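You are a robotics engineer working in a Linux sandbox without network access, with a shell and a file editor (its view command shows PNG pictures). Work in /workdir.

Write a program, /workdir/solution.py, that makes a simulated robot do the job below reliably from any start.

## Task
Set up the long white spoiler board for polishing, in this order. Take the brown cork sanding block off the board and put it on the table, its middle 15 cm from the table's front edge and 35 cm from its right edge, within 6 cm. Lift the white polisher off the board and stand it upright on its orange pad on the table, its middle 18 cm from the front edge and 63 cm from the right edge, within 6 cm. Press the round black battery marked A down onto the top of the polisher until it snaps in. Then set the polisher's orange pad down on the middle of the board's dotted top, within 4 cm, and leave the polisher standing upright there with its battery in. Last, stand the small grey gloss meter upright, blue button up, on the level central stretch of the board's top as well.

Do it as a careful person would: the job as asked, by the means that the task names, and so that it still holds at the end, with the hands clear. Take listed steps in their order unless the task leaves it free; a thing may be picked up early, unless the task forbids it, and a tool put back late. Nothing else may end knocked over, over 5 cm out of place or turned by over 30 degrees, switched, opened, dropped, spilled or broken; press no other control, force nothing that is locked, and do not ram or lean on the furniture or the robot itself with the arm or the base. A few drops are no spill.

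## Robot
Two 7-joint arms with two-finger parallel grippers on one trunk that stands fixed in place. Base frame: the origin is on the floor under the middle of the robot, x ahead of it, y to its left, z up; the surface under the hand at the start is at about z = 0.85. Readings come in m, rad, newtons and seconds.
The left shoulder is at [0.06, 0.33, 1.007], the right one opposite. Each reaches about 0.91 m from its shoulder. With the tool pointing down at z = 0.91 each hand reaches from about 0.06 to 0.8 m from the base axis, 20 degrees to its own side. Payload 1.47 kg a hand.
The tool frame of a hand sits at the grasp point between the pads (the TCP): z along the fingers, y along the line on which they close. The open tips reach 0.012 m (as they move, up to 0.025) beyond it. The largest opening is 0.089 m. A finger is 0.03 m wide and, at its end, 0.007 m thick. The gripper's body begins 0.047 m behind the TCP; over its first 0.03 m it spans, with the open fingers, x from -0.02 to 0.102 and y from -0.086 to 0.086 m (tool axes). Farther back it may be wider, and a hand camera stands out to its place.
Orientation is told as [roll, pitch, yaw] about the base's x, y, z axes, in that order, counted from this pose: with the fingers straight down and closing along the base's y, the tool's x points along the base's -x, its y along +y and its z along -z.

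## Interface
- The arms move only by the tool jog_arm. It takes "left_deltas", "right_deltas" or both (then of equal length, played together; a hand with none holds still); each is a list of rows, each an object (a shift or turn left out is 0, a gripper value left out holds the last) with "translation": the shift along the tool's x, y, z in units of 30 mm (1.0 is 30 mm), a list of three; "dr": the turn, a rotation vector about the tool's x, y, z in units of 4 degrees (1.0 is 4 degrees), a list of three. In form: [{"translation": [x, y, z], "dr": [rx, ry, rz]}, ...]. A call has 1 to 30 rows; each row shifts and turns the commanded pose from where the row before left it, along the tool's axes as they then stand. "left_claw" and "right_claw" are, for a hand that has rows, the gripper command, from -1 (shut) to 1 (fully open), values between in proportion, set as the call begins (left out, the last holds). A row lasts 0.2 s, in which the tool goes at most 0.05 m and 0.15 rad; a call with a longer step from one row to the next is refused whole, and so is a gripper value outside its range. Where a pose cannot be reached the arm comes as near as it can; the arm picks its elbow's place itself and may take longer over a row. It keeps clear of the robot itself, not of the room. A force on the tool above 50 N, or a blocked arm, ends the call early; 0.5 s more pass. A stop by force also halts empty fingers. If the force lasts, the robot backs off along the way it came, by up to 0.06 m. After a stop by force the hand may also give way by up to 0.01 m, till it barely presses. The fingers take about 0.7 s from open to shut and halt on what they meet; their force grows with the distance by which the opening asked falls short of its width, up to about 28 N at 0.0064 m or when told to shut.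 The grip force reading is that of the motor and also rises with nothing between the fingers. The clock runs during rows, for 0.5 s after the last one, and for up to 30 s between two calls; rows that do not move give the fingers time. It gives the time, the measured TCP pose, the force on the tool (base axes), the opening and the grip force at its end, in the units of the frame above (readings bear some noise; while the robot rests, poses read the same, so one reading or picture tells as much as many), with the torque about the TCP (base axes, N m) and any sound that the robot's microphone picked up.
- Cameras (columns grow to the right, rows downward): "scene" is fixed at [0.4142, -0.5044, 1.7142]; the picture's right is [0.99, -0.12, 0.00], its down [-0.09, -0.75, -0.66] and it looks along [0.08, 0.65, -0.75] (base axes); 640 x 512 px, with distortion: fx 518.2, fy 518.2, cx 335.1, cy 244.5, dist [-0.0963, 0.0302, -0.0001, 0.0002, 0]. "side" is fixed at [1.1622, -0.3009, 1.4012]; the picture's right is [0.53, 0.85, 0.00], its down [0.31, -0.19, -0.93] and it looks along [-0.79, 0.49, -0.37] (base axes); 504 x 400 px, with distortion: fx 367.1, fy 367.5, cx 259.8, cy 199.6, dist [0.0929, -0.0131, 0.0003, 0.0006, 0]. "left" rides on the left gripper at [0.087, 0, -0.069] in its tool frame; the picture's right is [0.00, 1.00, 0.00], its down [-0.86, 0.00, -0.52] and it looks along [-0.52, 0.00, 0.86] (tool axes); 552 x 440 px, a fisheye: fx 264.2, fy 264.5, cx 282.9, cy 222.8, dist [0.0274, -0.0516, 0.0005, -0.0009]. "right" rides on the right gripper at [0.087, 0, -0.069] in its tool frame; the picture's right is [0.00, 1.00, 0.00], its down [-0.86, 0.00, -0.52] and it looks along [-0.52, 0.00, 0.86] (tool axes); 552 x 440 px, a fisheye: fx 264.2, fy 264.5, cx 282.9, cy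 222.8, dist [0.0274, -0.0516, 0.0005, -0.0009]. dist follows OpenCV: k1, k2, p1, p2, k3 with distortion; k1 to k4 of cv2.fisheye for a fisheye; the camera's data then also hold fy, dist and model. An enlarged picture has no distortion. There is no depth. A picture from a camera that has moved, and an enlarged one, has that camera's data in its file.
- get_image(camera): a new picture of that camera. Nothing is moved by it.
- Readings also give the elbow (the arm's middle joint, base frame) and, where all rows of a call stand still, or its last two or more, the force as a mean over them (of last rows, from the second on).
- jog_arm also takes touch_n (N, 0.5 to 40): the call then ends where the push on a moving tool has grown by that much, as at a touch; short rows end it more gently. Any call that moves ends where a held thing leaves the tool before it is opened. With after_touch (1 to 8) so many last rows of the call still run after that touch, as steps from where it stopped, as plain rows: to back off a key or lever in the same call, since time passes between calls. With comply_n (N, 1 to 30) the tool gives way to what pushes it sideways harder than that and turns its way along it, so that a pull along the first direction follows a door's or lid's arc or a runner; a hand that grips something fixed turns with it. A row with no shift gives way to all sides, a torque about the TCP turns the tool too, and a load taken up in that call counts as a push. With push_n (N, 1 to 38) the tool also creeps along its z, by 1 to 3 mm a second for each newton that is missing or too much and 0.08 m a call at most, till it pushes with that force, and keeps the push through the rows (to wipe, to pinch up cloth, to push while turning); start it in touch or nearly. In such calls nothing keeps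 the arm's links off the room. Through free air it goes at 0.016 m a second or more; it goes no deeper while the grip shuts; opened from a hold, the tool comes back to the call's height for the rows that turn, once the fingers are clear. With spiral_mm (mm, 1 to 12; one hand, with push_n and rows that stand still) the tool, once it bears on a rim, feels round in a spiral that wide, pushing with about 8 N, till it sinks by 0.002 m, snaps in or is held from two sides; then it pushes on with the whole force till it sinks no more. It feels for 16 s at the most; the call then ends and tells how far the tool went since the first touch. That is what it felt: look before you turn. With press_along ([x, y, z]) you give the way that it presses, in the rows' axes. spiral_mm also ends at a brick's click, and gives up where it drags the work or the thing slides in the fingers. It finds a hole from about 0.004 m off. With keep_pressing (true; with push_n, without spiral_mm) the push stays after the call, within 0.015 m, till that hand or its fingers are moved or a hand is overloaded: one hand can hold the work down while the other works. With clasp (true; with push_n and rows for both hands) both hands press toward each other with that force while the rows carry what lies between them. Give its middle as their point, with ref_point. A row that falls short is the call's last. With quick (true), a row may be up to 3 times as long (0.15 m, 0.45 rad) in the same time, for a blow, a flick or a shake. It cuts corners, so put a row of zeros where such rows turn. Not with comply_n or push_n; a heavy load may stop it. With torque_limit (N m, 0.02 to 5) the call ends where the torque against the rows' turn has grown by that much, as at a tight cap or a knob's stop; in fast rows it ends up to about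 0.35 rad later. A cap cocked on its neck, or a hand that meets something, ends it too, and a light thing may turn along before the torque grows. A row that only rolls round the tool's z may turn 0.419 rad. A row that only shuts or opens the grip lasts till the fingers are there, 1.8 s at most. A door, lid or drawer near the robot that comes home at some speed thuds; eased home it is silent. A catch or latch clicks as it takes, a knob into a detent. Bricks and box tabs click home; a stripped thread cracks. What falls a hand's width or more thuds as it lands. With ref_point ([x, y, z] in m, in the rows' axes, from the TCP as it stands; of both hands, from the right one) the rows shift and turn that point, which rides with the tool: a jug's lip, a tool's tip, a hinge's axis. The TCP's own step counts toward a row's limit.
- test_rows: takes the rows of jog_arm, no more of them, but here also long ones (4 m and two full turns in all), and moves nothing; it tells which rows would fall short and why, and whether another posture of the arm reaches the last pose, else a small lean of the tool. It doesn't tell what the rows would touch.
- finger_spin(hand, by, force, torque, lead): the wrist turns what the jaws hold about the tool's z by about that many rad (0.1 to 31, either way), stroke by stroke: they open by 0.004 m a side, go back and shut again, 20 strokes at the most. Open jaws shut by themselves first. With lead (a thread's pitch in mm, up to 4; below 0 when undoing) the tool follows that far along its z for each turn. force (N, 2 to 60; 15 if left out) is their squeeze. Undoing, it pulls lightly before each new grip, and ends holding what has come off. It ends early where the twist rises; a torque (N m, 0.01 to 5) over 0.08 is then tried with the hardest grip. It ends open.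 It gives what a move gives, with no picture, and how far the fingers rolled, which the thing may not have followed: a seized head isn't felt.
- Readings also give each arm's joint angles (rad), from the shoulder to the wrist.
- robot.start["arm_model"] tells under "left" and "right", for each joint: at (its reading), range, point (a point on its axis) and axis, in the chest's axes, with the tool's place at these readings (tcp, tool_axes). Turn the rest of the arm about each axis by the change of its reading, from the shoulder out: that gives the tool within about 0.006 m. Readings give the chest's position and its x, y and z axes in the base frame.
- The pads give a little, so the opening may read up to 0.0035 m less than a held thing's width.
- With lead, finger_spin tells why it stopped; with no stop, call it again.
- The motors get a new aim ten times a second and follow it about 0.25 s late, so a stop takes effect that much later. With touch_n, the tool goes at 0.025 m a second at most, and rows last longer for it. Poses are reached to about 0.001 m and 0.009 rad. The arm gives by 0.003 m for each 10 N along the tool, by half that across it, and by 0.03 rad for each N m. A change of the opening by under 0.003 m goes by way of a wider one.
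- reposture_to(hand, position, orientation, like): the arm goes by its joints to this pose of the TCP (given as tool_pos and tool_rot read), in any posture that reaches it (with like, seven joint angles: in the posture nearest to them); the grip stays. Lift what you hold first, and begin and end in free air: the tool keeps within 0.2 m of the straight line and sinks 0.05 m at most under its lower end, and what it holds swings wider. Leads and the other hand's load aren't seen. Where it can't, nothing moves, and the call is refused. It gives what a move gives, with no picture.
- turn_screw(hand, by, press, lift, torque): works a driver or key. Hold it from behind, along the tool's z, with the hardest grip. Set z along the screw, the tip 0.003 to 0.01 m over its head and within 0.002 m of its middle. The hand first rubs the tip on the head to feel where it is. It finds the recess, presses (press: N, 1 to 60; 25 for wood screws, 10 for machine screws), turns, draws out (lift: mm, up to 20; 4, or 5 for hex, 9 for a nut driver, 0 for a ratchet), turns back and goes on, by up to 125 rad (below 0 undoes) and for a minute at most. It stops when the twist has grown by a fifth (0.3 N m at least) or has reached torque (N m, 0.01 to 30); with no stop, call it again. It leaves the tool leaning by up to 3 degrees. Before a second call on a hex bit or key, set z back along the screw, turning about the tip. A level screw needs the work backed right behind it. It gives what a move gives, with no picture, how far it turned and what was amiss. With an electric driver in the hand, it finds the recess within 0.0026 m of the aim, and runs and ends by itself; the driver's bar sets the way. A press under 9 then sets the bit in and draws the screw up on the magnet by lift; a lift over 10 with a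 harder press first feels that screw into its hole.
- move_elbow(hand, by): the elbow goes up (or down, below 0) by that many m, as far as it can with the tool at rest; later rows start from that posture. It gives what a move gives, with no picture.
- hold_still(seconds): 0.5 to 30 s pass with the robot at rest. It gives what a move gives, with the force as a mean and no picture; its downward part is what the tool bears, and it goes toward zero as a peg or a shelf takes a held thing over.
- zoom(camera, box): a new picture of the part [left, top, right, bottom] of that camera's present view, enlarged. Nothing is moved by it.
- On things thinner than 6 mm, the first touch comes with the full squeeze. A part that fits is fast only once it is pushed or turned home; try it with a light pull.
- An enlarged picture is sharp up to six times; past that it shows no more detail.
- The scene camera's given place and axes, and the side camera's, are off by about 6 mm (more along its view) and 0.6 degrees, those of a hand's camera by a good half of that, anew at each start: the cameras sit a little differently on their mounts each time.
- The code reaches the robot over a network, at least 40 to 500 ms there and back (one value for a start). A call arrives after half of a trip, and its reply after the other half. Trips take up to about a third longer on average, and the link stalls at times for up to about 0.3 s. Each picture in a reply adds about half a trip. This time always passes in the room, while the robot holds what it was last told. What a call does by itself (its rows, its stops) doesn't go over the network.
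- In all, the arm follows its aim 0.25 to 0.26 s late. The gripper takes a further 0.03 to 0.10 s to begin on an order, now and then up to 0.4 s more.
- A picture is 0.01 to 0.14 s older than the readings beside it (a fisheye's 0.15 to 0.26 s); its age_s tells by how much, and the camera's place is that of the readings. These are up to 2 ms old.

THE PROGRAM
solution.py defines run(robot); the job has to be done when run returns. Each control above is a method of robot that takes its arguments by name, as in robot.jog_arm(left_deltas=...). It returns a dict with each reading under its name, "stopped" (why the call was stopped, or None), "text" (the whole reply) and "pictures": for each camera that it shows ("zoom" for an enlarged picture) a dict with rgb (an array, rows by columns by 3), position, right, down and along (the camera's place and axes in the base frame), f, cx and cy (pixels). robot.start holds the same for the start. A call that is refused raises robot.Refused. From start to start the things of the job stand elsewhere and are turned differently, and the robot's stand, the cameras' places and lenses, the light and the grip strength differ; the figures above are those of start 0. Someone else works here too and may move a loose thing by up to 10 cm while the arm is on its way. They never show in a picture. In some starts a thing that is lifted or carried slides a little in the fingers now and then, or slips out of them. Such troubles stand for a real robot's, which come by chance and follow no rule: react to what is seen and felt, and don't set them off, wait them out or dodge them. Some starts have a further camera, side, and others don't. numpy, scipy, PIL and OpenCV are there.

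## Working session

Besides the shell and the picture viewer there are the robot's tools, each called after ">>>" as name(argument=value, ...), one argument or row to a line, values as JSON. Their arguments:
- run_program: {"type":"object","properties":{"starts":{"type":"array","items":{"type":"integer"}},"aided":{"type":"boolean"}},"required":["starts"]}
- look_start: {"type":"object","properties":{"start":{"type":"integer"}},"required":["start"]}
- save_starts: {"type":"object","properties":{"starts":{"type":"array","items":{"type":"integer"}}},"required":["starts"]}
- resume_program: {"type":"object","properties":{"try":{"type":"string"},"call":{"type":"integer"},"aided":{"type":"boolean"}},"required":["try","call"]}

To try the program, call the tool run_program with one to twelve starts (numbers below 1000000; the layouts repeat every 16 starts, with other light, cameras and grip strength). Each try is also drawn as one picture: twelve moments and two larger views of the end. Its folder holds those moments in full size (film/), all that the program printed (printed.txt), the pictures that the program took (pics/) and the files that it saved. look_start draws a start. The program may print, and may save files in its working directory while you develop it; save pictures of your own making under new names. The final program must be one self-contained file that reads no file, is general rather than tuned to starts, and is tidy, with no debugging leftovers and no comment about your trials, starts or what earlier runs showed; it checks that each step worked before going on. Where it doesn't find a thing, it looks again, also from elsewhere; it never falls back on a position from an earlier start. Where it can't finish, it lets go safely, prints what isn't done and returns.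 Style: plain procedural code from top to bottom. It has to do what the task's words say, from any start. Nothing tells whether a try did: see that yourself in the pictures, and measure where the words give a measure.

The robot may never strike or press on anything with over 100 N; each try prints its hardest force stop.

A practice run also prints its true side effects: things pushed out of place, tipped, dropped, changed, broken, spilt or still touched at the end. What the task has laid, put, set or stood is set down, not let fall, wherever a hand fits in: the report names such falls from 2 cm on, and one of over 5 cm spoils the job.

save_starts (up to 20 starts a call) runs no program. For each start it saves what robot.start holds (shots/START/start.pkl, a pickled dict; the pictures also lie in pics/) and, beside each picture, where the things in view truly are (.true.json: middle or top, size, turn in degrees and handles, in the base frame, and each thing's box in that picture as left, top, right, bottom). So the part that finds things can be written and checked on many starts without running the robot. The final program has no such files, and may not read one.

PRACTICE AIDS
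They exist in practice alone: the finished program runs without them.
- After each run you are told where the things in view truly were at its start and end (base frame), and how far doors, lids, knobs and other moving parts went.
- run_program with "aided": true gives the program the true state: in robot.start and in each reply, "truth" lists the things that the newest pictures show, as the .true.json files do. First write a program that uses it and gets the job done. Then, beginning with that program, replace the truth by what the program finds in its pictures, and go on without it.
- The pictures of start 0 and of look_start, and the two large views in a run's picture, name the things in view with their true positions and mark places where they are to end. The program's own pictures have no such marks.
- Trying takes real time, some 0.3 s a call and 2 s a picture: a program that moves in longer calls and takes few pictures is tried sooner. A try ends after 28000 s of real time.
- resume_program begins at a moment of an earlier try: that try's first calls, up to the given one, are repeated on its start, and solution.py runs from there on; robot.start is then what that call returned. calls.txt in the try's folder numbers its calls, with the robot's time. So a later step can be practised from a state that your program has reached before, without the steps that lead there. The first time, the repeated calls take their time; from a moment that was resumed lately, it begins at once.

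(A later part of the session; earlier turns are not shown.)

```bash
cd /workdir; ls; wc -l src/*; cat src/a_head.py src/b_plan.py
```

```text
cam.py
data.py
dots.pkl
exp
f1.txt
f2.txt
fake.py
gold.pkl
kin.py
m.png
mont.py
pics
runs
shots
solution.py
src
start0
t1.py
t10.py
t2.py
t3.py
t4.py
t5.pkl
t5.py
t6.py
t7.py
t8.py
t9.py
truth.py
vis.py
   39 src/a_head.py
  275 src/b_plan.py
   78 src/c_move.py
  221 src/d_see.py
   58 src/d_truth.py
  267 src/e_job.py
  938 total
"""Set up the spoiler board for polishing.

A pose is [x, y, z, roll, pitch, yaw] as the robot reads it. A thing is a dict with the middle of its
foot ("at"), its "yaw" and its "size". All that is known of the room is kept in one dict, w.
"""
import itertools

import cv2
import numpy as np
from scipy.optimize import least_squares, minimize
from scipy.spatial.distance import cdist
from scipy.spatial.transform import Rotation

TABLE_Z = 0.85
BOARD_HEIGHT = 0.11
SIZES = {"block": (0.11, 0.062, 0.03), "meter": (0.116, 0.038, 0.066),
         "battery": (0.075, 0.075, 0.031), "polisher": (0.078, 0.078, 0.202)}
GRIP_WIDTHS = {"block": 0.062, "meter": 0.038, "battery": 0.075, "polisher": 0.07}
FULL_OPENING = 0.089
SPIGOT = 0.007
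TOOL_DOWN = np.diag([-1.0, 1.0, -1.0])
UP = np.array([0.0, 0.0, 1.0])
POINTING_DOWN = (1.0, -0.1, -0.6, 1.6, 0.0, 1.6, 0.0)
POINTING_AHEAD = (1.3, -0.1, -0.7, 2.3, -1.9, 0.8, -0.8)
SIDE = {"left": 1, "right": -1}
OTHER = {"left": "right", "right": "left"}


class Unfinished(Exception):
    """A step cannot be completed."""


FIELD_OF_VIEW = 1.04
PARTS = {"block": [("cork", 1, (0.11, 0.062, 0, 0, 0.03))],
         "battery": [("black", 1, (0.075, 0.075, 0, 0.007, 0.031))],
         "polisher": [("orange", 0.4, (0.078, 0.078, 0, 0.003, 0.033, "high")), ("black", 0.4, (0.074, 0.074, 0, 0.035, 0.065, "low high")),
                      ("black", 0.2, (0.075, 0.075, 0, 0.175, 0.202, "low"))],
         "meter": [("blue", 0.4, (0.017, 0.017, 0.028, 0.066, 0.072)), ("grey", 0.6, (0.116, 0.038, 0, 0.004, 0.066))]}
LEAST_CONTRAST = {"block": 0.01, "battery": 0.01, "polisher": 0.01, "meter": 0.01}
# ---------------------------------------------------------------- geometry and the arms

def wrap(angle, period=2 * np.pi):
    return (angle + period / 2) % period - period / 2


def heading(yaw):
    return np.array([np.cos(yaw), np.sin(yaw), 0.0])


def yawed(yaw):
    return Rotation.from_euler("z", yaw).as_matrix()


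def axes_of(pose):
    """The tool's axes, as columns, for one pose or many."""
    return Rotation.from_euler("xyz", np.asarray(pose)[..., 3:]).as_matrix() @ TOOL_DOWN


def shifted(pose, by):
    return np.concatenate([pose[..., :3] + by, pose[..., 3:]], axis=-1)


def backed_off(pose, by):
    return shifted(pose, -by * axes_of(pose)[..., 2])


def pose_of(w, hand):
    return np.array([*w["now"][hand + "_tool_pos"], *w["now"][hand + "_tool_rot"]])


def joints_of(w, hand):
    return np.array(w["now"][hand + "_joint angles"])


def arm_chain(w, hand, joints):
    """Tool places, tool axes, joint points and joint axes for rows of joint angles."""
    model = w["arms"][hand]
    turn = np.tile(np.array(w["now"]["chest axes"]).T, (len(joints), 1, 1))
    origin = np.tile(w["now"]["chest position"], (len(joints), 1))
    points, axes = [], []
    for i in range(7):
        point, axis = np.array(model["point"][i]), np.array(model["axis"][i])
        points.append(origin + turn @ point)
        axes.append(turn @ axis)
        turn = turn @ Rotation.from_rotvec(np.outer(joints[:, i] - model["at"][i], axis)).as_matrix()
        origin = points[-1] - turn @ point
    return (origin + turn @ np.array(model["tcp"]), turn @ np.array(model["tool_axes"]).T,
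            np.stack(points, 1), np.stack(axes, 1))


def tip_reach(opening):
    """How far the fingertips stand beyond the TCP."""
    return 0.025 - 0.0635 + np.sqrt(0.0635 ** 2 - (max(opening - 0.012, 0) / 2) ** 2)


def hand_balls(opening):
    """The hand as balls [x, y, z, radius] in the tool's axes."""
    tip, half = tip_reach(opening), opening / 2
    knuckle = np.interp(opening, [0, 0.044, 0.089], [0.052, 0.072, 0.086]) - 0.008
    balls = [[0.093, 0, -0.079, 0.02], [0.062, 0, -0.103, 0.01], [-0.044, 0, -0.097, 0.028],
             [0, 0, -0.068, 0.021], [0, 0, -0.19, 0.042], [0, 0, -0.24, 0.048]]
    for s in (1, -1):
        balls += [[x, s * (half + 0.004), tip - 0.004, 0.004] for x in (-0.011, 0.011)]
        balls += [[x, s * (half + 0.006), tip - 0.02, 0.006] for x in (-0.009, 0.009)]
        balls += [[0, s * (half + 0.007), tip - 0.043, 0.009], [0, s * knuckle, tip - 0.072, 0.01],
                  [0, s * (half + 0.007 + knuckle) / 2, tip - 0.057, 0.009], [0, s * 0.031, -0.068, 0.021],
                  [0, s * 0.024, -0.1, 0.03], [0, s * 0.014, -0.14, 0.038]]
    return np.array(balls)


def arm_balls(points):
    """The forearm and elbow as balls in the base frame."""
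    share = np.linspace(0, 1, 5)[:, None]
    middles = points[:, None, 3] * (1 - share) + points[:, None, 5] * share
    return np.concatenate([middles, np.full(middles.shape[:2] + (1,), 0.065)], axis=2)


def body_balls(w, hand, joints, tool_balls):
    place, turn, points, _ = arm_chain(w, hand, joints)
    middles = place[:, None] + tool_balls[:, :3] @ turn.transpose(0, 2, 1)
    radii = np.broadcast_to(tool_balls[:, 3:], middles.shape[:2] + (1,))
    return np.concatenate([np.concatenate([middles, radii], axis=2), arm_balls(points)], axis=1)


def outline_points(thing, count=24):
    """Points round a thing's foot and round its top."""
    length, width, height = thing["size"]
    if length == width:
        angles = np.arange(count) * 2 * np.pi / count
        ring = np.c_[np.cos(angles), np.sin(angles)] * width / 2
    else:
        ring = np.array([[x * length / 2, y * width / 2] for x in (-1, 0, 1) for y in (-1, 1)])
    local = np.array([[x, y, z] for z in (0, height) for x, y in ring])
    return thing["at"] + local @ yawed(thing["yaw"]).T


def load_balls(thing, grasp):
    """A thing that is gripped at this pose, as balls in the tool's axes."""
    local = (outline_points(thing, 8) - grasp[:3]) @ axes_of(grasp)
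    local = np.vstack([local, (local[:len(local) // 2] + local[len(local) // 2:]) / 2])
    return np.c_[local, np.zeros(len(local))]


def gap_to_thing(thing, points):
    length, width, height = thing["size"]
    local = (points - thing["at"] - UP * height / 2) @ yawed(thing["yaw"])
    if length == width:
        over = np.stack([np.hypot(local[..., 0], local[..., 1]) - width / 2,
                         np.abs(local[..., 2]) - height / 2], axis=-1)
    else:
        over = np.abs(local) - np.array(thing["size"]) / 2
    return np.linalg.norm(np.maximum(over, 0), axis=-1) + np.minimum(over.max(axis=-1), 0)


def board_lip(along):
    """Where the board's overhanging front lip runs, at this distance from its middle."""
    return np.interp(np.abs(along), [0.1, 0.2, 0.3, 0.4, 0.6], [-0.105, -0.092, -0.07, -0.04, 0.02])


def gap_to_board(w, points):
    """The board bows back and droops toward its ends, and its front face slopes."""
    local = (points - w["board"]["at"]) @ yawed(w["board"]["yaw"])
    deep, along = local[..., 0], np.abs(local[..., 1])
    above = local[..., 2] + np.interp(along, [0.38, 0.45, 0.55], [0, 0.015, 0.06])
    slope = np.interp(along, [0, 0.39, 0.43, 0.47], [0.5, 0.3, 0.6, 1.2])
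    before = (board_lip(along) + slope * np.clip(local[..., 2] + 0.05, 0, 0.05) - deep) / np.hypot(1, slope)
    over = np.stack([above, before, along - 0.58], axis=-1)
    return np.linalg.norm(np.maximum(over, 0), axis=-1) + np.minimum(over.max(axis=-1), 0)


def gap_to_room(w, points, without=()):
    """Distance from points to the table, the screen at its right edge, the board and the things."""
    if "board" not in w:
        return points[..., 2] - TABLE_Z - 0.32
    local = (points - w["table"]["at"]) @ yawed(w["table"]["yaw"])
    gaps = [local[..., 2], np.maximum(local[..., 1], 0.2 - local[..., 0]), gap_to_board(w, points)]
    gaps += [gap_to_thing(thing, points) for name, thing in w["things"].items() if name not in without]
    return np.min(gaps, axis=0)


def simulate(w, hand, joints, routes, tool_balls, without=(), steps=14):
    """Follow routes (route, waypoint, pose) as the arm would, by the least change of its joints.

    Gives, for each route and step, the joints, the margin left to the joints' ends (below zero
    where the pose is missed) and the least gap to the room and to the other arm.
    """
    limits = np.array(w["arms"][hand]["range"])
    limits[3] = [0.42, 3.0]
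    other = body_balls(w, OTHER[hand], joints_of(w, OTHER[hand])[None], hand_balls(FULL_OPENING))[0]
    other = other[other[:, 3] > 0.015]
    q = np.array(np.broadcast_to(joints, (len(routes), 7)))
    trail, margins, gaps = [], [], []
    for leg, share in itertools.product(range(routes.shape[1] - 1), np.arange(1, steps + 1) / steps):
        aim = routes[:, leg] * (1 - share) + routes[:, leg + 1] * share
        aim_axes = axes_of(aim)
        for _ in range(3):
            place, turn, points, axes = arm_chain(w, hand, q)
            twist = Rotation.from_matrix(aim_axes @ turn.transpose(0, 2, 1)).as_rotvec()
            error = np.c_[aim[:, :3] - place, twist]
            jacobian = np.concatenate([np.cross(axes, place[:, None] - points), axes], axis=2)
            square = jacobian.transpose(0, 2, 1) @ jacobian + 1e-4 * np.eye(6)
            q = q + np.clip((jacobian @ np.linalg.solve(square, error[..., None]))[..., 0], -0.4, 0.4)
        margin = np.minimum(q - limits[:, 0], limits[:, 1] - q).min(axis=1)
        margin = np.minimum(margin, 3 * (points[:, 3, 2] - points[:, 0, 2] - 0.08))
        margins.append(np.where(np.linalg.norm(error, axis=1) < 0.004, margin, -1))
        trail.append(q)
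        if tool_balls is not None:
            balls = body_balls(w, hand, q, tool_balls)
            apart = cdist(balls[..., :3].reshape(-1, 3), other[:, :3]) - other[:, 3] - 0.04
            gap = np.minimum(gap_to_room(w, balls[..., :3], without), apart.min(axis=1).reshape(len(q), -1))
            gaps.append((gap - balls[..., 3]).min(axis=1))
    return np.stack(trail, 1), np.stack(margins, 1), np.array(gaps).T


def nearest_turn(start, goal):
    """The goal with its yaw reached from the start the short way round."""
    goal = np.array(goal)
    goal[..., 5] = start[5] + wrap(goal[..., 5] - start[5])
    return goal


def poses_at(w, hand, joints):
    place, turn, _, _ = arm_chain(w, hand, joints)
    return np.c_[place, Rotation.from_matrix(turn @ TOOL_DOWN).as_euler("xyz")]


def rank_poses(w, hand, joints, poses, costs, way, tool_balls, without=(), least_gap=0.002):
    """Those of the poses that the arm can work at, best first, each as (cost, pose, posture on arrival).

    The arm sets out from the joints given, and tries each yaw both ways round.
    way(poses) gives the waypoints that the hand passes at the place.
    """
    start = poses_at(w, hand, np.array([joints]))[0]
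    short = nearest_turn(start, poses)
    long = short - 2 * np.pi * np.outer(np.where(short[:, 5] > start[5], 1, -1), [0, 0, 0, 0, 0, 1])
    poses, costs = np.vstack([short, long]), np.tile(costs, 2)
    local = np.stack(way(poses), axis=1)
    direct = np.stack([np.broadcast_to(start, poses.shape), local[:, 0]], axis=1)
    arrival, margins, _ = simulate(w, hand, joints, direct, None, steps=16)
    costs = costs + 0.4 * (margins < 0.1).sum(axis=1) + 0.1 * np.abs(poses[:, 5] - start[5])
    near = np.flatnonzero(margins[:, -1] > 0.1)
    if not len(near):
        return []
    poses, costs, arrival = poses[near], costs[near], arrival[near, -1]
    trail, margins, gaps = simulate(w, hand, arrival, local[near], tool_balls, without, steps=5)
    margin, gap = margins.min(axis=1), gaps.min(axis=1)
    costs += 4 * np.maximum(0.45 - margin, 0) + 150 * np.maximum(least_gap + 0.012 - gap, 0)
    costs += 2 * np.maximum(0.4 - trail[:, :, 5].min(axis=1), 0)
    return [(costs[i], poses[i], arrival[i]) for i in np.argsort(costs) if margin[i] > 0.1 and gap[i] > least_gap]


def random_routes(w, hand, start, joints, goal, posture, count, spread, level):
    """Routes of seven poses, from direct to roundabout.

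    A level route keeps the tool's tilt. Else half of them follow the joints' own way to the posture.
    """
    random = np.random.default_rng(count)
    goals = np.tile(nearest_turn(start, goal), (count, 1, 1))
    goals[2::3, 0, 5] -= 2 * np.pi * np.sign(goals[0, 0, 5] - start[5])
    share = np.sort(random.uniform(-0.3, 1.3, (count, 2, 1)).clip(0, 1), axis=1)
    share[:3] = [[1 / 3], [2 / 3]]
    scale = spread * np.linspace(0, 1, count)[:, None, None] * min(1, 0.3 + 4 * np.linalg.norm(goals[0] - start))
    vias = start + share * (goals - start)
    vias += scale * random.normal(0, 1, (count, 2, 6)) * [0.1, 0.1, 0.03, 0, 0 if level else 0.3, 0.5]
    vias[:, :, 2] += scale[:, 0] * random.uniform(0, 0.25, (count, 1))
    vias[1::2, :, 2] = vias[1::2, :, 2].max(axis=1, keepdims=True)
    vias[:, :, 4] = vias[:, :, 4].clip(-1.4, 1.4)
    corners = np.concatenate([np.tile(start, (count, 1, 1)), vias, goals], axis=1)
    routes = np.repeat(corners, 2, axis=1)
    routes = (routes[:, 1:] + routes[:, :-1]) / 2
    if level:
        return routes
    share = np.linspace(0, 1, 7)[:, None]
    bulge = scale * np.sin(np.pi * share)
    trail = joints + share * (posture - joints) + bulge * random.normal(0, 0.25, (count, 1, 7))
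    jointwise = poses_at(w, hand, trail.reshape(-1, 7)).reshape(count, 7, 6)
    jointwise[:, :, 2] += bulge[..., 0] * random.uniform(0, 0.25, (count, 1))
    jointwise[:, 0], jointwise[:, -1] = start, goal
    jointwise[:, :, 5] = np.unwrap(jointwise[:, :, 5], axis=1)
    return np.vstack([routes, jointwise])


def plan_route(w, hand, start, joints, goal, posture, tool_balls, level=False):
    """Waypoints that lead clear of everything to the goal and end near the posture, or None."""
    ends = np.array([[start, start], [goal, goal]])
    _, margins, gaps = simulate(w, hand, np.array([joints, posture]), ends, tool_balls, steps=1)
    least_margin, least_gap = min(0.1, margins[0, 0] - 0.03), min(0.02, gaps.min() - 0.004)

    def judge(routes, first_joints, steps):
        trail, margins, gaps = simulate(w, hand, first_joints, routes, tool_balls, steps=steps)
        legs = np.diff(routes, axis=1)
        astray = np.abs(trail[:, -1] - posture)[:, 3:].max(axis=1)
        costs = np.linalg.norm(legs[..., :3], axis=2).sum(axis=1) + 0.1 * np.abs(legs[..., 3:]).sum(axis=(1, 2))
        costs += 12 * np.maximum(0.045 - gaps, 0).mean(axis=1) + 10 * np.maximum(0.03 - gaps.min(axis=1), 0)
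        costs += 2 * np.maximum(0.35 - margins.min(axis=1), 0) + 0.5 * astray
        costs += 0.1 * steps * np.abs(np.diff(trail, axis=1)).max(axis=(1, 2))
        safe = (gaps.min(axis=1) > least_gap) & (margins.min(axis=1) > least_margin) & (astray < 0.6)
        return np.where(safe, costs, np.inf)

    # The best routes are tried again, more finely and with the elbow swung a little to either side.
    place, _, points, axes = arm_chain(w, hand, joints[None])
    swing = np.linalg.svd(np.c_[np.cross(axes[0], place - points[0]), axes[0]].T)[2][-1]
    for count, spread in ((45, 0.7), (240, 1.3)):
        routes = random_routes(w, hand, start, joints, goal, posture, count, spread, level)
        costs = judge(routes, joints, 6)
        routes = routes[np.argsort(costs)[:min(6, np.isfinite(costs).sum())]]
        if len(routes):
            swung = np.tile([joints - 0.03 * swing, joints + 0.03 * swing], (len(routes), 1))
            costs = judge(np.repeat(routes, 2, axis=0), swung, 14).reshape(-1, 2).max(axis=1)
            if np.isfinite(costs).any():
                return routes[np.argmin(costs), 1:]
    return None
```

```bash
cd /workdir; cat src/c_move.py src/d_truth.py src/e_job.py
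```

```text
# ---------------------------------------------------------------- moving

def rows_through(start, waypoints, step):
    """Rows for jog_arm that lead through the waypoints, setting out and arriving gently."""
    poses = np.vstack([start, waypoints])
    legs = np.diff(poses, axis=0)
    effort = np.maximum(np.linalg.norm(legs[:, :3], axis=1) / step,
                        np.abs(legs[:, 3:]).sum(axis=1) / min(0.13, 4 * step + 0.01))
    marks = np.r_[0, np.cumsum(effort + 1e-9)]
    speeds = np.ones(int(marks[-1]) + 1)
    if step > 0.006:
        speeds = np.r_[0.3, 0.7, speeds[2:], 0.7, 0.3] if len(speeds) > 2 else np.r_[speeds, 1.0]
    stations = np.r_[0, np.cumsum(speeds)] / speeds.sum() * marks[-1]
    path = np.stack([np.interp(stations, marks, column) for column in poses.T], axis=1)
    turns = axes_of(path)
    return [{"translation": (turn.T @ shift / 0.03).tolist(),
             "dr": (Rotation.from_matrix(turn.T @ after).as_rotvec(degrees=True) / 4).tolist()}
            for turn, after, shift in zip(turns, turns[1:], np.diff(path[:, :3], axis=0))]


def jog(w, hand, rows, **options):
    """Run rows; gives the reason if they were stopped."""
    for first in range(0, len(rows), 30):
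        w["now"] = w["robot"].jog_arm(**{hand + "_deltas": rows[first:first + 30]}, **options)
        if w["now"]["stopped"]:
            return w["now"]["stopped"]
    return None


def slide_to(w, hand, goal, step=0.015, **options):
    """A short straight move."""
    start = pose_of(w, hand)
    return jog(w, hand, rows_through(start, nearest_turn(start, goal), step), **options)


def settle_at(w, hand, goal):
    """Take out what a move has left of the way to the goal."""
    for _ in range(2):
        if np.linalg.norm(pose_of(w, hand)[:3] - goal[:3]) > 0.0008:
            slide_to(w, hand, goal)


def set_opening(w, hand, opening):
    jog(w, hand, [{}, {}], **{hand + "_claw": float(np.clip(2 * opening / FULL_OPENING - 1, -1, 1))})
    jog(w, hand, [{}, {}, {}])


def opening_of(w, hand):
    return w["now"][hand + "_grip_width"]


def travel(w, hand, goal, posture, load=None):
    """Go to the goal through free air; tells whether the hand got there."""
    balls = hand_balls(opening_of(w, hand))
    if load is not None:
        balls = np.vstack([balls, load])
    route = plan_route(w, hand, pose_of(w, hand), joints_of(w, hand), goal, posture, balls, load is not None)
    if route is None:
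        return False
    stopped = jog(w, hand, rows_through(pose_of(w, hand), route, 0.04 if load is None else 0.022))
    if np.abs(joints_of(w, hand) - posture)[3:].max() > 0.6 or np.abs(joints_of(w, hand)).max() > 2.9: print("ASTRAY", joints_of(w, hand), posture.round(2))
    return not stopped and np.linalg.norm(pose_of(w, hand)[:3] - goal[:3]) < 0.012


def travel_to_any(w, hand, poses, costs, least_gap=0.02):
    """Bring the empty hand to the cheapest of these poses that it can get to."""
    ranked = rank_poses(w, hand, POINTING_DOWN, poses, costs, lambda p: [p, p],
                        hand_balls(opening_of(w, hand)), least_gap=least_gap)
    return any(travel(w, hand, pose, posture) for _, pose, posture in ranked[:5])


def park(w, hand):
    """Bring an empty hand out of the way, in front of its shoulder."""
    poses = [[0.3, SIDE[hand] * 0.42, 1.25, 0, 0, SIDE[hand] * yaw] for yaw in (1.0, 2.0, 3.0, 4.0)]
    if np.linalg.norm(pose_of(w, hand)[:3] - poses[0][:3]) > 0.03 and not travel_to_any(w, hand, poses, np.zeros(4)):
        raise Unfinished("the " + hand + " arm finds no way back")


import pickle
NAMES = {"block": "sanding block", "meter": "gloss meter", "battery": "battery pack", "polisher": "rotary polisher"}
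COUNT = [0]
def take_picture(w, hand, tag):
    w["now"] = w["robot"].hold_still(seconds=0.5)
    r = w["robot"].get_image(camera=hand)
    w["truth"] = r["truth"]
    COUNT[0] += 1
    if "pictures" in r and tag:
        now = {k: v for k, v in w["now"].items() if k not in ("pictures", "truth")}
        pickle.dump({"pic": r["pictures"][hand], "truth": r["truth"], "tag": tag, "hand": hand, "now": now, "things": w["things"], "board": w.get("board"), "table": w.get("table")}, open("shot_%03d_%s.pkl" % (COUNT[0], tag.replace(" ", "_")), "wb"))
    return r["truth"]
def from_truth(w, truth, names):
    T = {t["name"]: t for t in truth}
    for n in names:
        if NAMES[n] in T:
            t = T[NAMES[n]]
            at = np.array([*t["centre"][:2], t["foot_top_z"][0]]); yaw = np.radians(t["yaw"])
            if n == "polisher":
                at += yawed(yaw) @ np.array([0.0078, 0.0006, -0.031]); yaw = wrap(yaw + np.radians(109))
            old = w["things"].get(n)
            if old is not None and (np.linalg.norm(old["at"] - at) > 0.012 or t["tilt"] > 3): print("MOVED", n, old["at"].round(3), at.round(3), round(np.degrees(old["yaw"])), round(np.degrees(yaw)), t["tilt"])
            w["things"][n] = {"at": at, "yaw": yaw, "size": old["size"] if old else SIZES[n]}
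def look_at(w, hand, point, distance):
    """Bring the hand's camera to look at the point, as nearly from above as the arm allows."""
    sight = CAMERA_PLACE + distance * np.array([-np.sin(0.3), 0, np.cos(0.3)])
    poses = np.array([[0, 0, 0, 0, pitch, yaw] for pitch in (0, -0.3, 0.3, -0.55, 0.55) for yaw in np.radians(range(0, 360, 30))], float)
    poses[:, :3] = point - axes_of(poses) @ sight
    costs = np.abs(poses[:, 4] - 0.1)
    return travel_to_any(w, hand, poses, costs)
CAMERA_PLACE = np.array([0.087, 0, -0.069])
def survey(w):
    for hand, x, y, pitch in (("right", 0.36, -0.25, 0), ("left", 0.46, 0.2, -0.35)):
        poses = [[x, y, 1.27, 0, pitch, yaw] for yaw in (0, 0.3, -0.3, 0.6, -0.6)]
        if not travel_to_any(w, hand, poses, np.abs(poses)[:, 5]): print('no survey', hand)
        take_picture(w, hand, "survey")
    T = {t["name"]: t for t in w["truth"]}
    b = np.array(T["spoiler top"]["top"])
    w["board"] = {"at": b, "yaw": 0.0}
    w["table"] = {"at": b - [0.445, 0.74, 0.11], "yaw": 0.0}
    from_truth(w, w["robot"].start["truth"], NAMES)
    from_truth(w, w["truth"], NAMES)
def look_closely(w, hand, name):
    from_truth(w, take_picture(w, hand, "close " + name), [name])
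    return w["things"][name]
def find(w, hand, name):
    truth = take_picture(w, hand, "find " + name)
    if NAMES[name] not in [t["name"] for t in truth]:
        truth = w["robot"].get_image(camera="scene")["truth"]
    from_truth(w, truth, [name])
def in_hand(w, hand, hold, tag):
    name = hold["name"]
    tr = [t for t in take_picture(w, hand, tag + " " + name) if t["name"] == NAMES[name]]
    if tr:
        t = tr[0]
        off = ((np.array(t["centre"]) - pose_of(w, hand)[:3]) @ axes_of(pose_of(w, hand)))
        if "off" not in hold: hold["off"] = off
        elif np.linalg.norm(off - hold["off"]) > 0.003 or t["tilt"] > 3: print("SLID", name, tag, (off - hold["off"]).round(4), t["tilt"], opening_of(w, hand), w["now"][hand + "_wrist_torque"])
# ---------------------------------------------------------------- picking up and setting down

def grasps_for(name, thing, reach):
    """Candidate grasp poses, at most reach from the thing's middle, with their costs and the opening to come with."""
    width, (x, y, z) = GRIP_WIDTHS[name], thing["at"]
    poses, costs = [], []
    if name == "polisher":
        for turn in np.radians(np.arange(-20, 21, 5)):
            yaw = thing["yaw"] + turn
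            poses.append([*(thing["at"] + UP * 0.118 - 0.002 * heading(yaw)), 0, np.radians(-75), yaw])
            costs.append(2 * abs(turn))
        return poses, costs, FULL_OPENING
    if name == "battery":
        for yaw in np.radians(np.arange(0, 360, 30)):
            poses.append([x, y, z + SPIGOT + 0.005 + tip_reach(width), 0, 0, yaw])
            costs.append(0)
        return poses, costs, FULL_OPENING
    tips = (0.006,) if name == "block" else (0.022, 0.036, 0.05)
    for flip, pitch, roll, along, tip in itertools.product(
            (0, np.pi), np.radians([0, -15, 15, -30, 30, -42, 42]), np.radians([0, -10, 10]), (0, -reach / 2, reach / 2, -reach, reach), tips):
        yaw = thing["yaw"] + flip
        height = tip + tip_reach(width) * np.cos(pitch) + 0.015 * abs(np.sin(pitch)) + width / 2 * abs(np.sin(roll))
        place = thing["at"] + UP * height + (along + 0.01 * np.sin(pitch)) * heading(yaw)
        poses.append([*place, roll, pitch, yaw])
        costs.append(0.8 * abs(pitch) + 6 * abs(roll) + 40 * abs(along) + 45 * (tip - tips[0]))
    return poses, costs, FULL_OPENING if name == "block" else 0.052


def way_to_grasp(name):
    """The waypoints of a grasp: from in front of the thing to the grasp."""
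    if name == "polisher":
        return lambda p: [shifted(backed_off(p, 0.075), 0.01 * UP), p]
    return lambda p: [shifted(backed_off(p, 0.04), 0.035 * UP), backed_off(p, 0.03), p]


def way_up(w, thing):
    """The waypoints of a lift. A thing close before the board is first drawn out from under the lip."""
    local = (outline_points(thing) - w["board"]["at"]) @ yawed(w["board"]["yaw"])
    under = (local[:, 0] - board_lip(local[:, 1])).max() + 0.025 if local[:, 2].min() < -0.05 else 0
    out = -max(under, 0) * heading(w["board"]["yaw"])
    return lambda p: [shifted(p, 0.003 * UP), shifted(p, 0.005 * UP + out), shifted(p, 0.03 * UP + out)]


def way_to_release(name):
    """The waypoints of setting a thing down: from above, down, and away without it."""
    return lambda p: [shifted(p, 0.03 * UP)] + way_to_grasp(name)(p)[::-1]


def release_pose(thing, grasp, spot):
    """Where the hand must be for the gripped thing to stand at the spot. The thing lines up with the pads."""
    turn = spot["yaw"] - thing["yaw"]
    offset = yawed(turn) @ (grasp[:3] - thing["at"])
    return np.array([*(spot["at"] + offset), 0, grasp[4], grasp[5] + turn])


def rank_releases(w, hand, name, thing, grasp, joints, spots, opening):
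    """Releases at those of the spots (each with its cost) that have room for the thing and the hand."""
    poses, costs = [], []
    others = [other for key, other in w["things"].items() if key != name]
    for spot in spots:
        points = outline_points({**thing, **spot})
        gap = min([gap_to_thing(other, points).min() for other in others] + [0.05])
        if gap > 0.012:
            poses.append(release_pose(thing, grasp, spot))
            costs.append(spot["cost"] + 30 * (0.05 - gap))
    if not poses:
        return []
    return rank_poses(w, hand, joints, poses, costs, way_to_release(name), hand_balls(opening), (name,))


def plan_grasp(w, hand, name, spots, reach):
    """The best grasp from which the thing can be carried to one of the spots, with the posture and the route to it."""
    thing = w["things"][name]
    poses, costs, opening = grasps_for(name, thing, reach)
    start, joints = pose_of(w, hand), joints_of(w, hand)
    pairs, tried = [], set()
    for cost, grasp, posture in rank_poses(w, hand, POINTING_AHEAD if name == "polisher" else POINTING_DOWN, poses, costs, way_to_grasp(name), hand_balls(opening)):
        kind = (round(grasp[4], 2), round(grasp[5], 2))
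        if kind in tried or sum(pair[0] < cost for pair in pairs) >= 3:
            continue
        tried.add(kind)
        way = np.stack(way_to_grasp(name)(grasp) + way_up(w, thing)(grasp))
        trail, margins, _ = simulate(w, hand, posture, way[None], None, steps=3)
        if margins.min() < 0.1:
            continue
        lifted = trail[0, -1]
        for more, release, last in rank_releases(w, hand, name, thing, grasp, lifted, spots, opening)[:1]:
            pairs.append((cost + more, grasp, way, posture, lifted, release, last))
    emptied = {**w, "things": {key: other for key, other in w["things"].items() if key != name}}
    for cost, grasp, way, posture, lifted, release, last in sorted(pairs, key=lambda pair: pair[0])[:6]:
        balls = np.vstack([hand_balls(GRIP_WIDTHS[name]), load_balls(thing, grasp)])
        if plan_route(emptied, hand, way[-1], lifted, shifted(release, 0.03 * UP), last, balls, True) is None:
            print("no carry route", grasp.round(2), release.round(2))
            continue
        if plan_route(w, hand, start, joints, way[0], posture, hand_balls(opening)) is not None:
            if name == "meter": print("plan", name, round(cost, 2), grasp.round(3))
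            return grasp, posture, opening
        print("no route", grasp.round(2))
    print("plan", name, None)
    return None, None, opening


def is_holding(w, hand, name):
    return abs(opening_of(w, hand) - GRIP_WIDTHS[name]) < 0.009 and w["now"][hand + "_gripper_force"] > 5


def withdraw(w, hand, name, opening):
    """Open the fingers and draw them clear of the thing."""
    set_opening(w, hand, opening)
    for pose in way_to_release(name)(pose_of(w, hand))[2:]:
        slide_to(w, hand, pose, 0.012)


def report_loss(w, hand, name):
    print("LOST", name, (w["now"]["stopped"] or "")[:90], w["now"].get("heard"), pose_of(w, hand).round(3), opening_of(w, hand))
    w["now"] = w["robot"].hold_still(seconds=1)
    print([(t["centre"], t["yaw"], t["tilt"]) for t in take_picture(w, hand, "lost " + name) + w["robot"].get_image(camera="scene")["truth"] if t["name"] == NAMES[name]], w["now"].get("heard"))


def pick_up(w, hand, name, spots, reach):
    """Grip the thing and lift it. Gives the hold, or None where the thing got away; False if there is no grasp."""
    seen = w["things"][name]
    grasp, posture, opening = plan_grasp(w, hand, name, spots, reach)
    if grasp is None:
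        return False
    set_opening(w, hand, opening)
    if not travel(w, hand, way_to_grasp(name)(grasp)[0], posture):
        print("no travel")
        return None
    thing = look_closely(w, hand, name)
    if thing is None or np.linalg.norm(thing["at"] - seen["at"]) > 0.012:
        return None
    turn = wrap(thing["yaw"] - seen["yaw"], np.pi)
    if abs(turn) > 0.15:
        return None
    roll, grasp = grasp[3], release_pose(seen, grasp, {"at": thing["at"], "yaw": seen["yaw"] + turn})
    grasp[3] = roll
    way = way_to_grasp(name)(grasp)
    settle_at(w, hand, way[0])
    for pose in way[1:]:
        if slide_to(w, hand, pose, 0.004, touch_n=6):
            print("touched", w["now"]["stopped"])
            slide_to(w, hand, way[0], 0.012)
            return None
    settle_at(w, hand, grasp)
    grasp = pose_of(w, hand)
    set_opening(w, hand, 0)
    hold = {"name": name, "thing": thing, "grasp": grasp, "opening": opening}
    if is_holding(w, hand, name):
        in_hand(w, hand, hold, "gripped")
        stopped = jog(w, hand, rows_through(pose_of(w, hand), np.stack(way_up(w, thing)(grasp)), 0.005), touch_n=WEIGHTS[name] + 6)
        if stopped: print("lift", name, stopped, opening_of(w, hand), w["now"][hand + "_contact_force"], w["now"][hand + "_wrist_torque"])
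    if not is_holding(w, hand, name):
        report_loss(w, hand, name)
        withdraw(w, hand, name, opening)
        return None
    in_hand(w, hand, hold, "lifted")
    del w["things"][name]
    return hold


def carry(w, hand, hold, spots):
    """Bring the held thing over one of the spots. Gives the pose to release at, or None."""
    name = hold["name"]
    ranked = rank_releases(w, hand, name, hold["thing"], hold["grasp"], joints_of(w, hand), spots, hold["opening"])
    for _, release, posture in ranked[:6]:
        ok = travel(w, hand, shifted(release, 0.03 * UP), posture, load_balls(hold["thing"], hold["grasp"]))
        if not ok: print("carry", ok, release.round(3), w["now"]["stopped"], opening_of(w, hand), joints_of(w, hand))
        if not is_holding(w, hand, name):
            return None
        in_hand(w, hand, hold, "carried")
        if ok:
            return release
    return None


def set_down(w, hand, hold, release):
    """Lower the thing till it stands, let go and draw back."""
    name = hold["name"]
    touched = slide_to(w, hand, shifted(release, -0.025 * UP), 0.002, touch_n=WEIGHTS[name] + 3)
    if not touched or abs(pose_of(w, hand)[2] - release[2]) > 0.003: print("down", name, bool(touched), (pose_of(w, hand) - release).round(4), w["now"][hand + "_contact_force"])
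    turn = pose_of(w, hand)[5] - hold["grasp"][5]
    at = pose_of(w, hand)[:3] - yawed(turn) @ (hold["grasp"][:3] - hold["thing"]["at"])
    w["things"][name] = {**hold["thing"], "at": at, "yaw": hold["thing"]["yaw"] + turn}
    withdraw(w, hand, name, hold["opening"])


def move_thing(w, hand, name, spots, reach=0.02):
    for _ in range(4):
        find(w, hand, name)
        hold = pick_up(w, hand, name, spots, reach)
        if hold:
            release = carry(w, hand, hold, spots)
            if release is None:
                report_loss(w, hand, name)
                set_opening(w, hand, FULL_OPENING)
                w["things"][name] = hold["thing"]
                continue
            set_down(w, hand, hold, release)
            from_truth(w, take_picture(w, hand, "placed " + name), [name])
            return True
        if hold is False:
            return False
    raise Unfinished("pick")


def spots_round(frame, middle, radius, yaws):
    """Spots within a radius of a middle that is given in the table's or the board's frame."""
    offsets = [np.zeros(3)] + [r * heading(a) for r in (radius / 2, radius) for a in np.arange(8) * np.pi / 4]
    return [{"at": frame["at"] + yawed(frame["yaw"]) @ (np.array([*middle, 0]) + offset), "yaw": frame["yaw"] + yaw,
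             "cost": 40 * np.linalg.norm(offset)} for offset in offsets for yaw in np.radians(yaws)]


WEIGHTS = {"block": 0.8, "meter": 3.2, "battery": 1.8, "polisher": 11.7}

def run(robot):
    try: job(robot)
    except Unfinished as e: print('UNFINISHED', e)

def job(robot):
    w = {"robot": robot, "now": robot.start, "arms": robot.start["arm_model"], "things": {}}
    survey(w)
    park(w, "right")
    move_thing(w, "left", "block", spots_round(w["table"], (0.15, 0.35), 0.035, range(0, 360, 45)))
    move_thing(w, "left", "polisher", spots_round(w["table"], (0.18, 0.63), 0.035, range(-60, 16, 15)))

    for _ in range(4):
        pol = w["things"]["polisher"]
        spots = [{"at": pol["at"] + UP * (0.202 - SPIGOT), "yaw": yaw, "cost": 0} for yaw in np.radians(range(0, 360, 30))]
        find(w, "left", "battery")
        w["things"]["polisher"] = {**pol, "size": (0.078, 0.078, 0.18)}
        hold = pick_up(w, "left", "battery", spots, 0)
        if hold:
            release = carry(w, "left", hold, spots)
            if release is not None: break
            report_loss(w, "left", "battery")
            set_opening(w, "left", FULL_OPENING)
            w["things"]["battery"] = hold["thing"]
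    else:
        raise Unfinished("battery")
    w["things"]["polisher"] = pol
    settle_at(w, "left", shifted(release, 0.015 * UP))
    in_hand(w, "left", hold, "hover")
    t = slide_to(w, "left", shifted(release, -0.01 * UP), 0.001, touch_n=3)
    if abs(pose_of(w, "left")[2] - release[2] - 0.003) > 0.002: print("touch", bool(t), (pose_of(w, "left") - release).round(4)[:3], w["now"].get("heard"))
    jog(w, "left", [{}] * 8, push_n=20)
    if not w["now"].get("heard"): print("push", (pose_of(w, "left") - release).round(4)[:3], w["now"].get("heard"))
    seat = pose_of(w, "left")
    for i in range(12):
        jog(w, "left", rows_through(seat, shifted(seat, 0.003 * UP), 0.003) + [{}] * 3)
        if w["now"]["left_mean force"][2] < -5 or pose_of(w, "left")[2] > seat[2] + 0.012: break
    if i > 6: print("pull", i, (pose_of(w, "left") - release).round(4)[:3], w["now"]["left_mean force"])
    jog(w, "left", [{}] * 5, push_n=1)
    withdraw(w, "left", "battery", FULL_OPENING)
    take_picture(w, "left", "fitted")
    pol["size"] = (0.078, 0.078, 0.226)

    move_thing(w, "left", "polisher", spots_round(w["board"], (0, 0), 0.01, range(-45, 31, 15)))
    park(w, "left")
    spots = [{"at": w["board"]["at"] + [x, y, 0], "yaw": np.radians(yaw + flip), "cost": 20 * abs(x) + 10 * abs(abs(y) - 0.16) + abs(90 - yaw) / 40}
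             for x in (0, -0.012) for y in (-0.14, -0.16, -0.18) for yaw in (90, 70, 50) for flip in (0, 180)]
    if not move_thing(w, "right", "meter", spots):
        move_thing(w, "right", "meter", spots_round(w["table"], (0.22, 0.52), 0.08, range(0, 360, 45)), 0.038)
        move_thing(w, "right", "meter", spots)
    park(w, "right")
    take_picture(w, "right", "parked")
    take_picture(w, "left", "parked")
```

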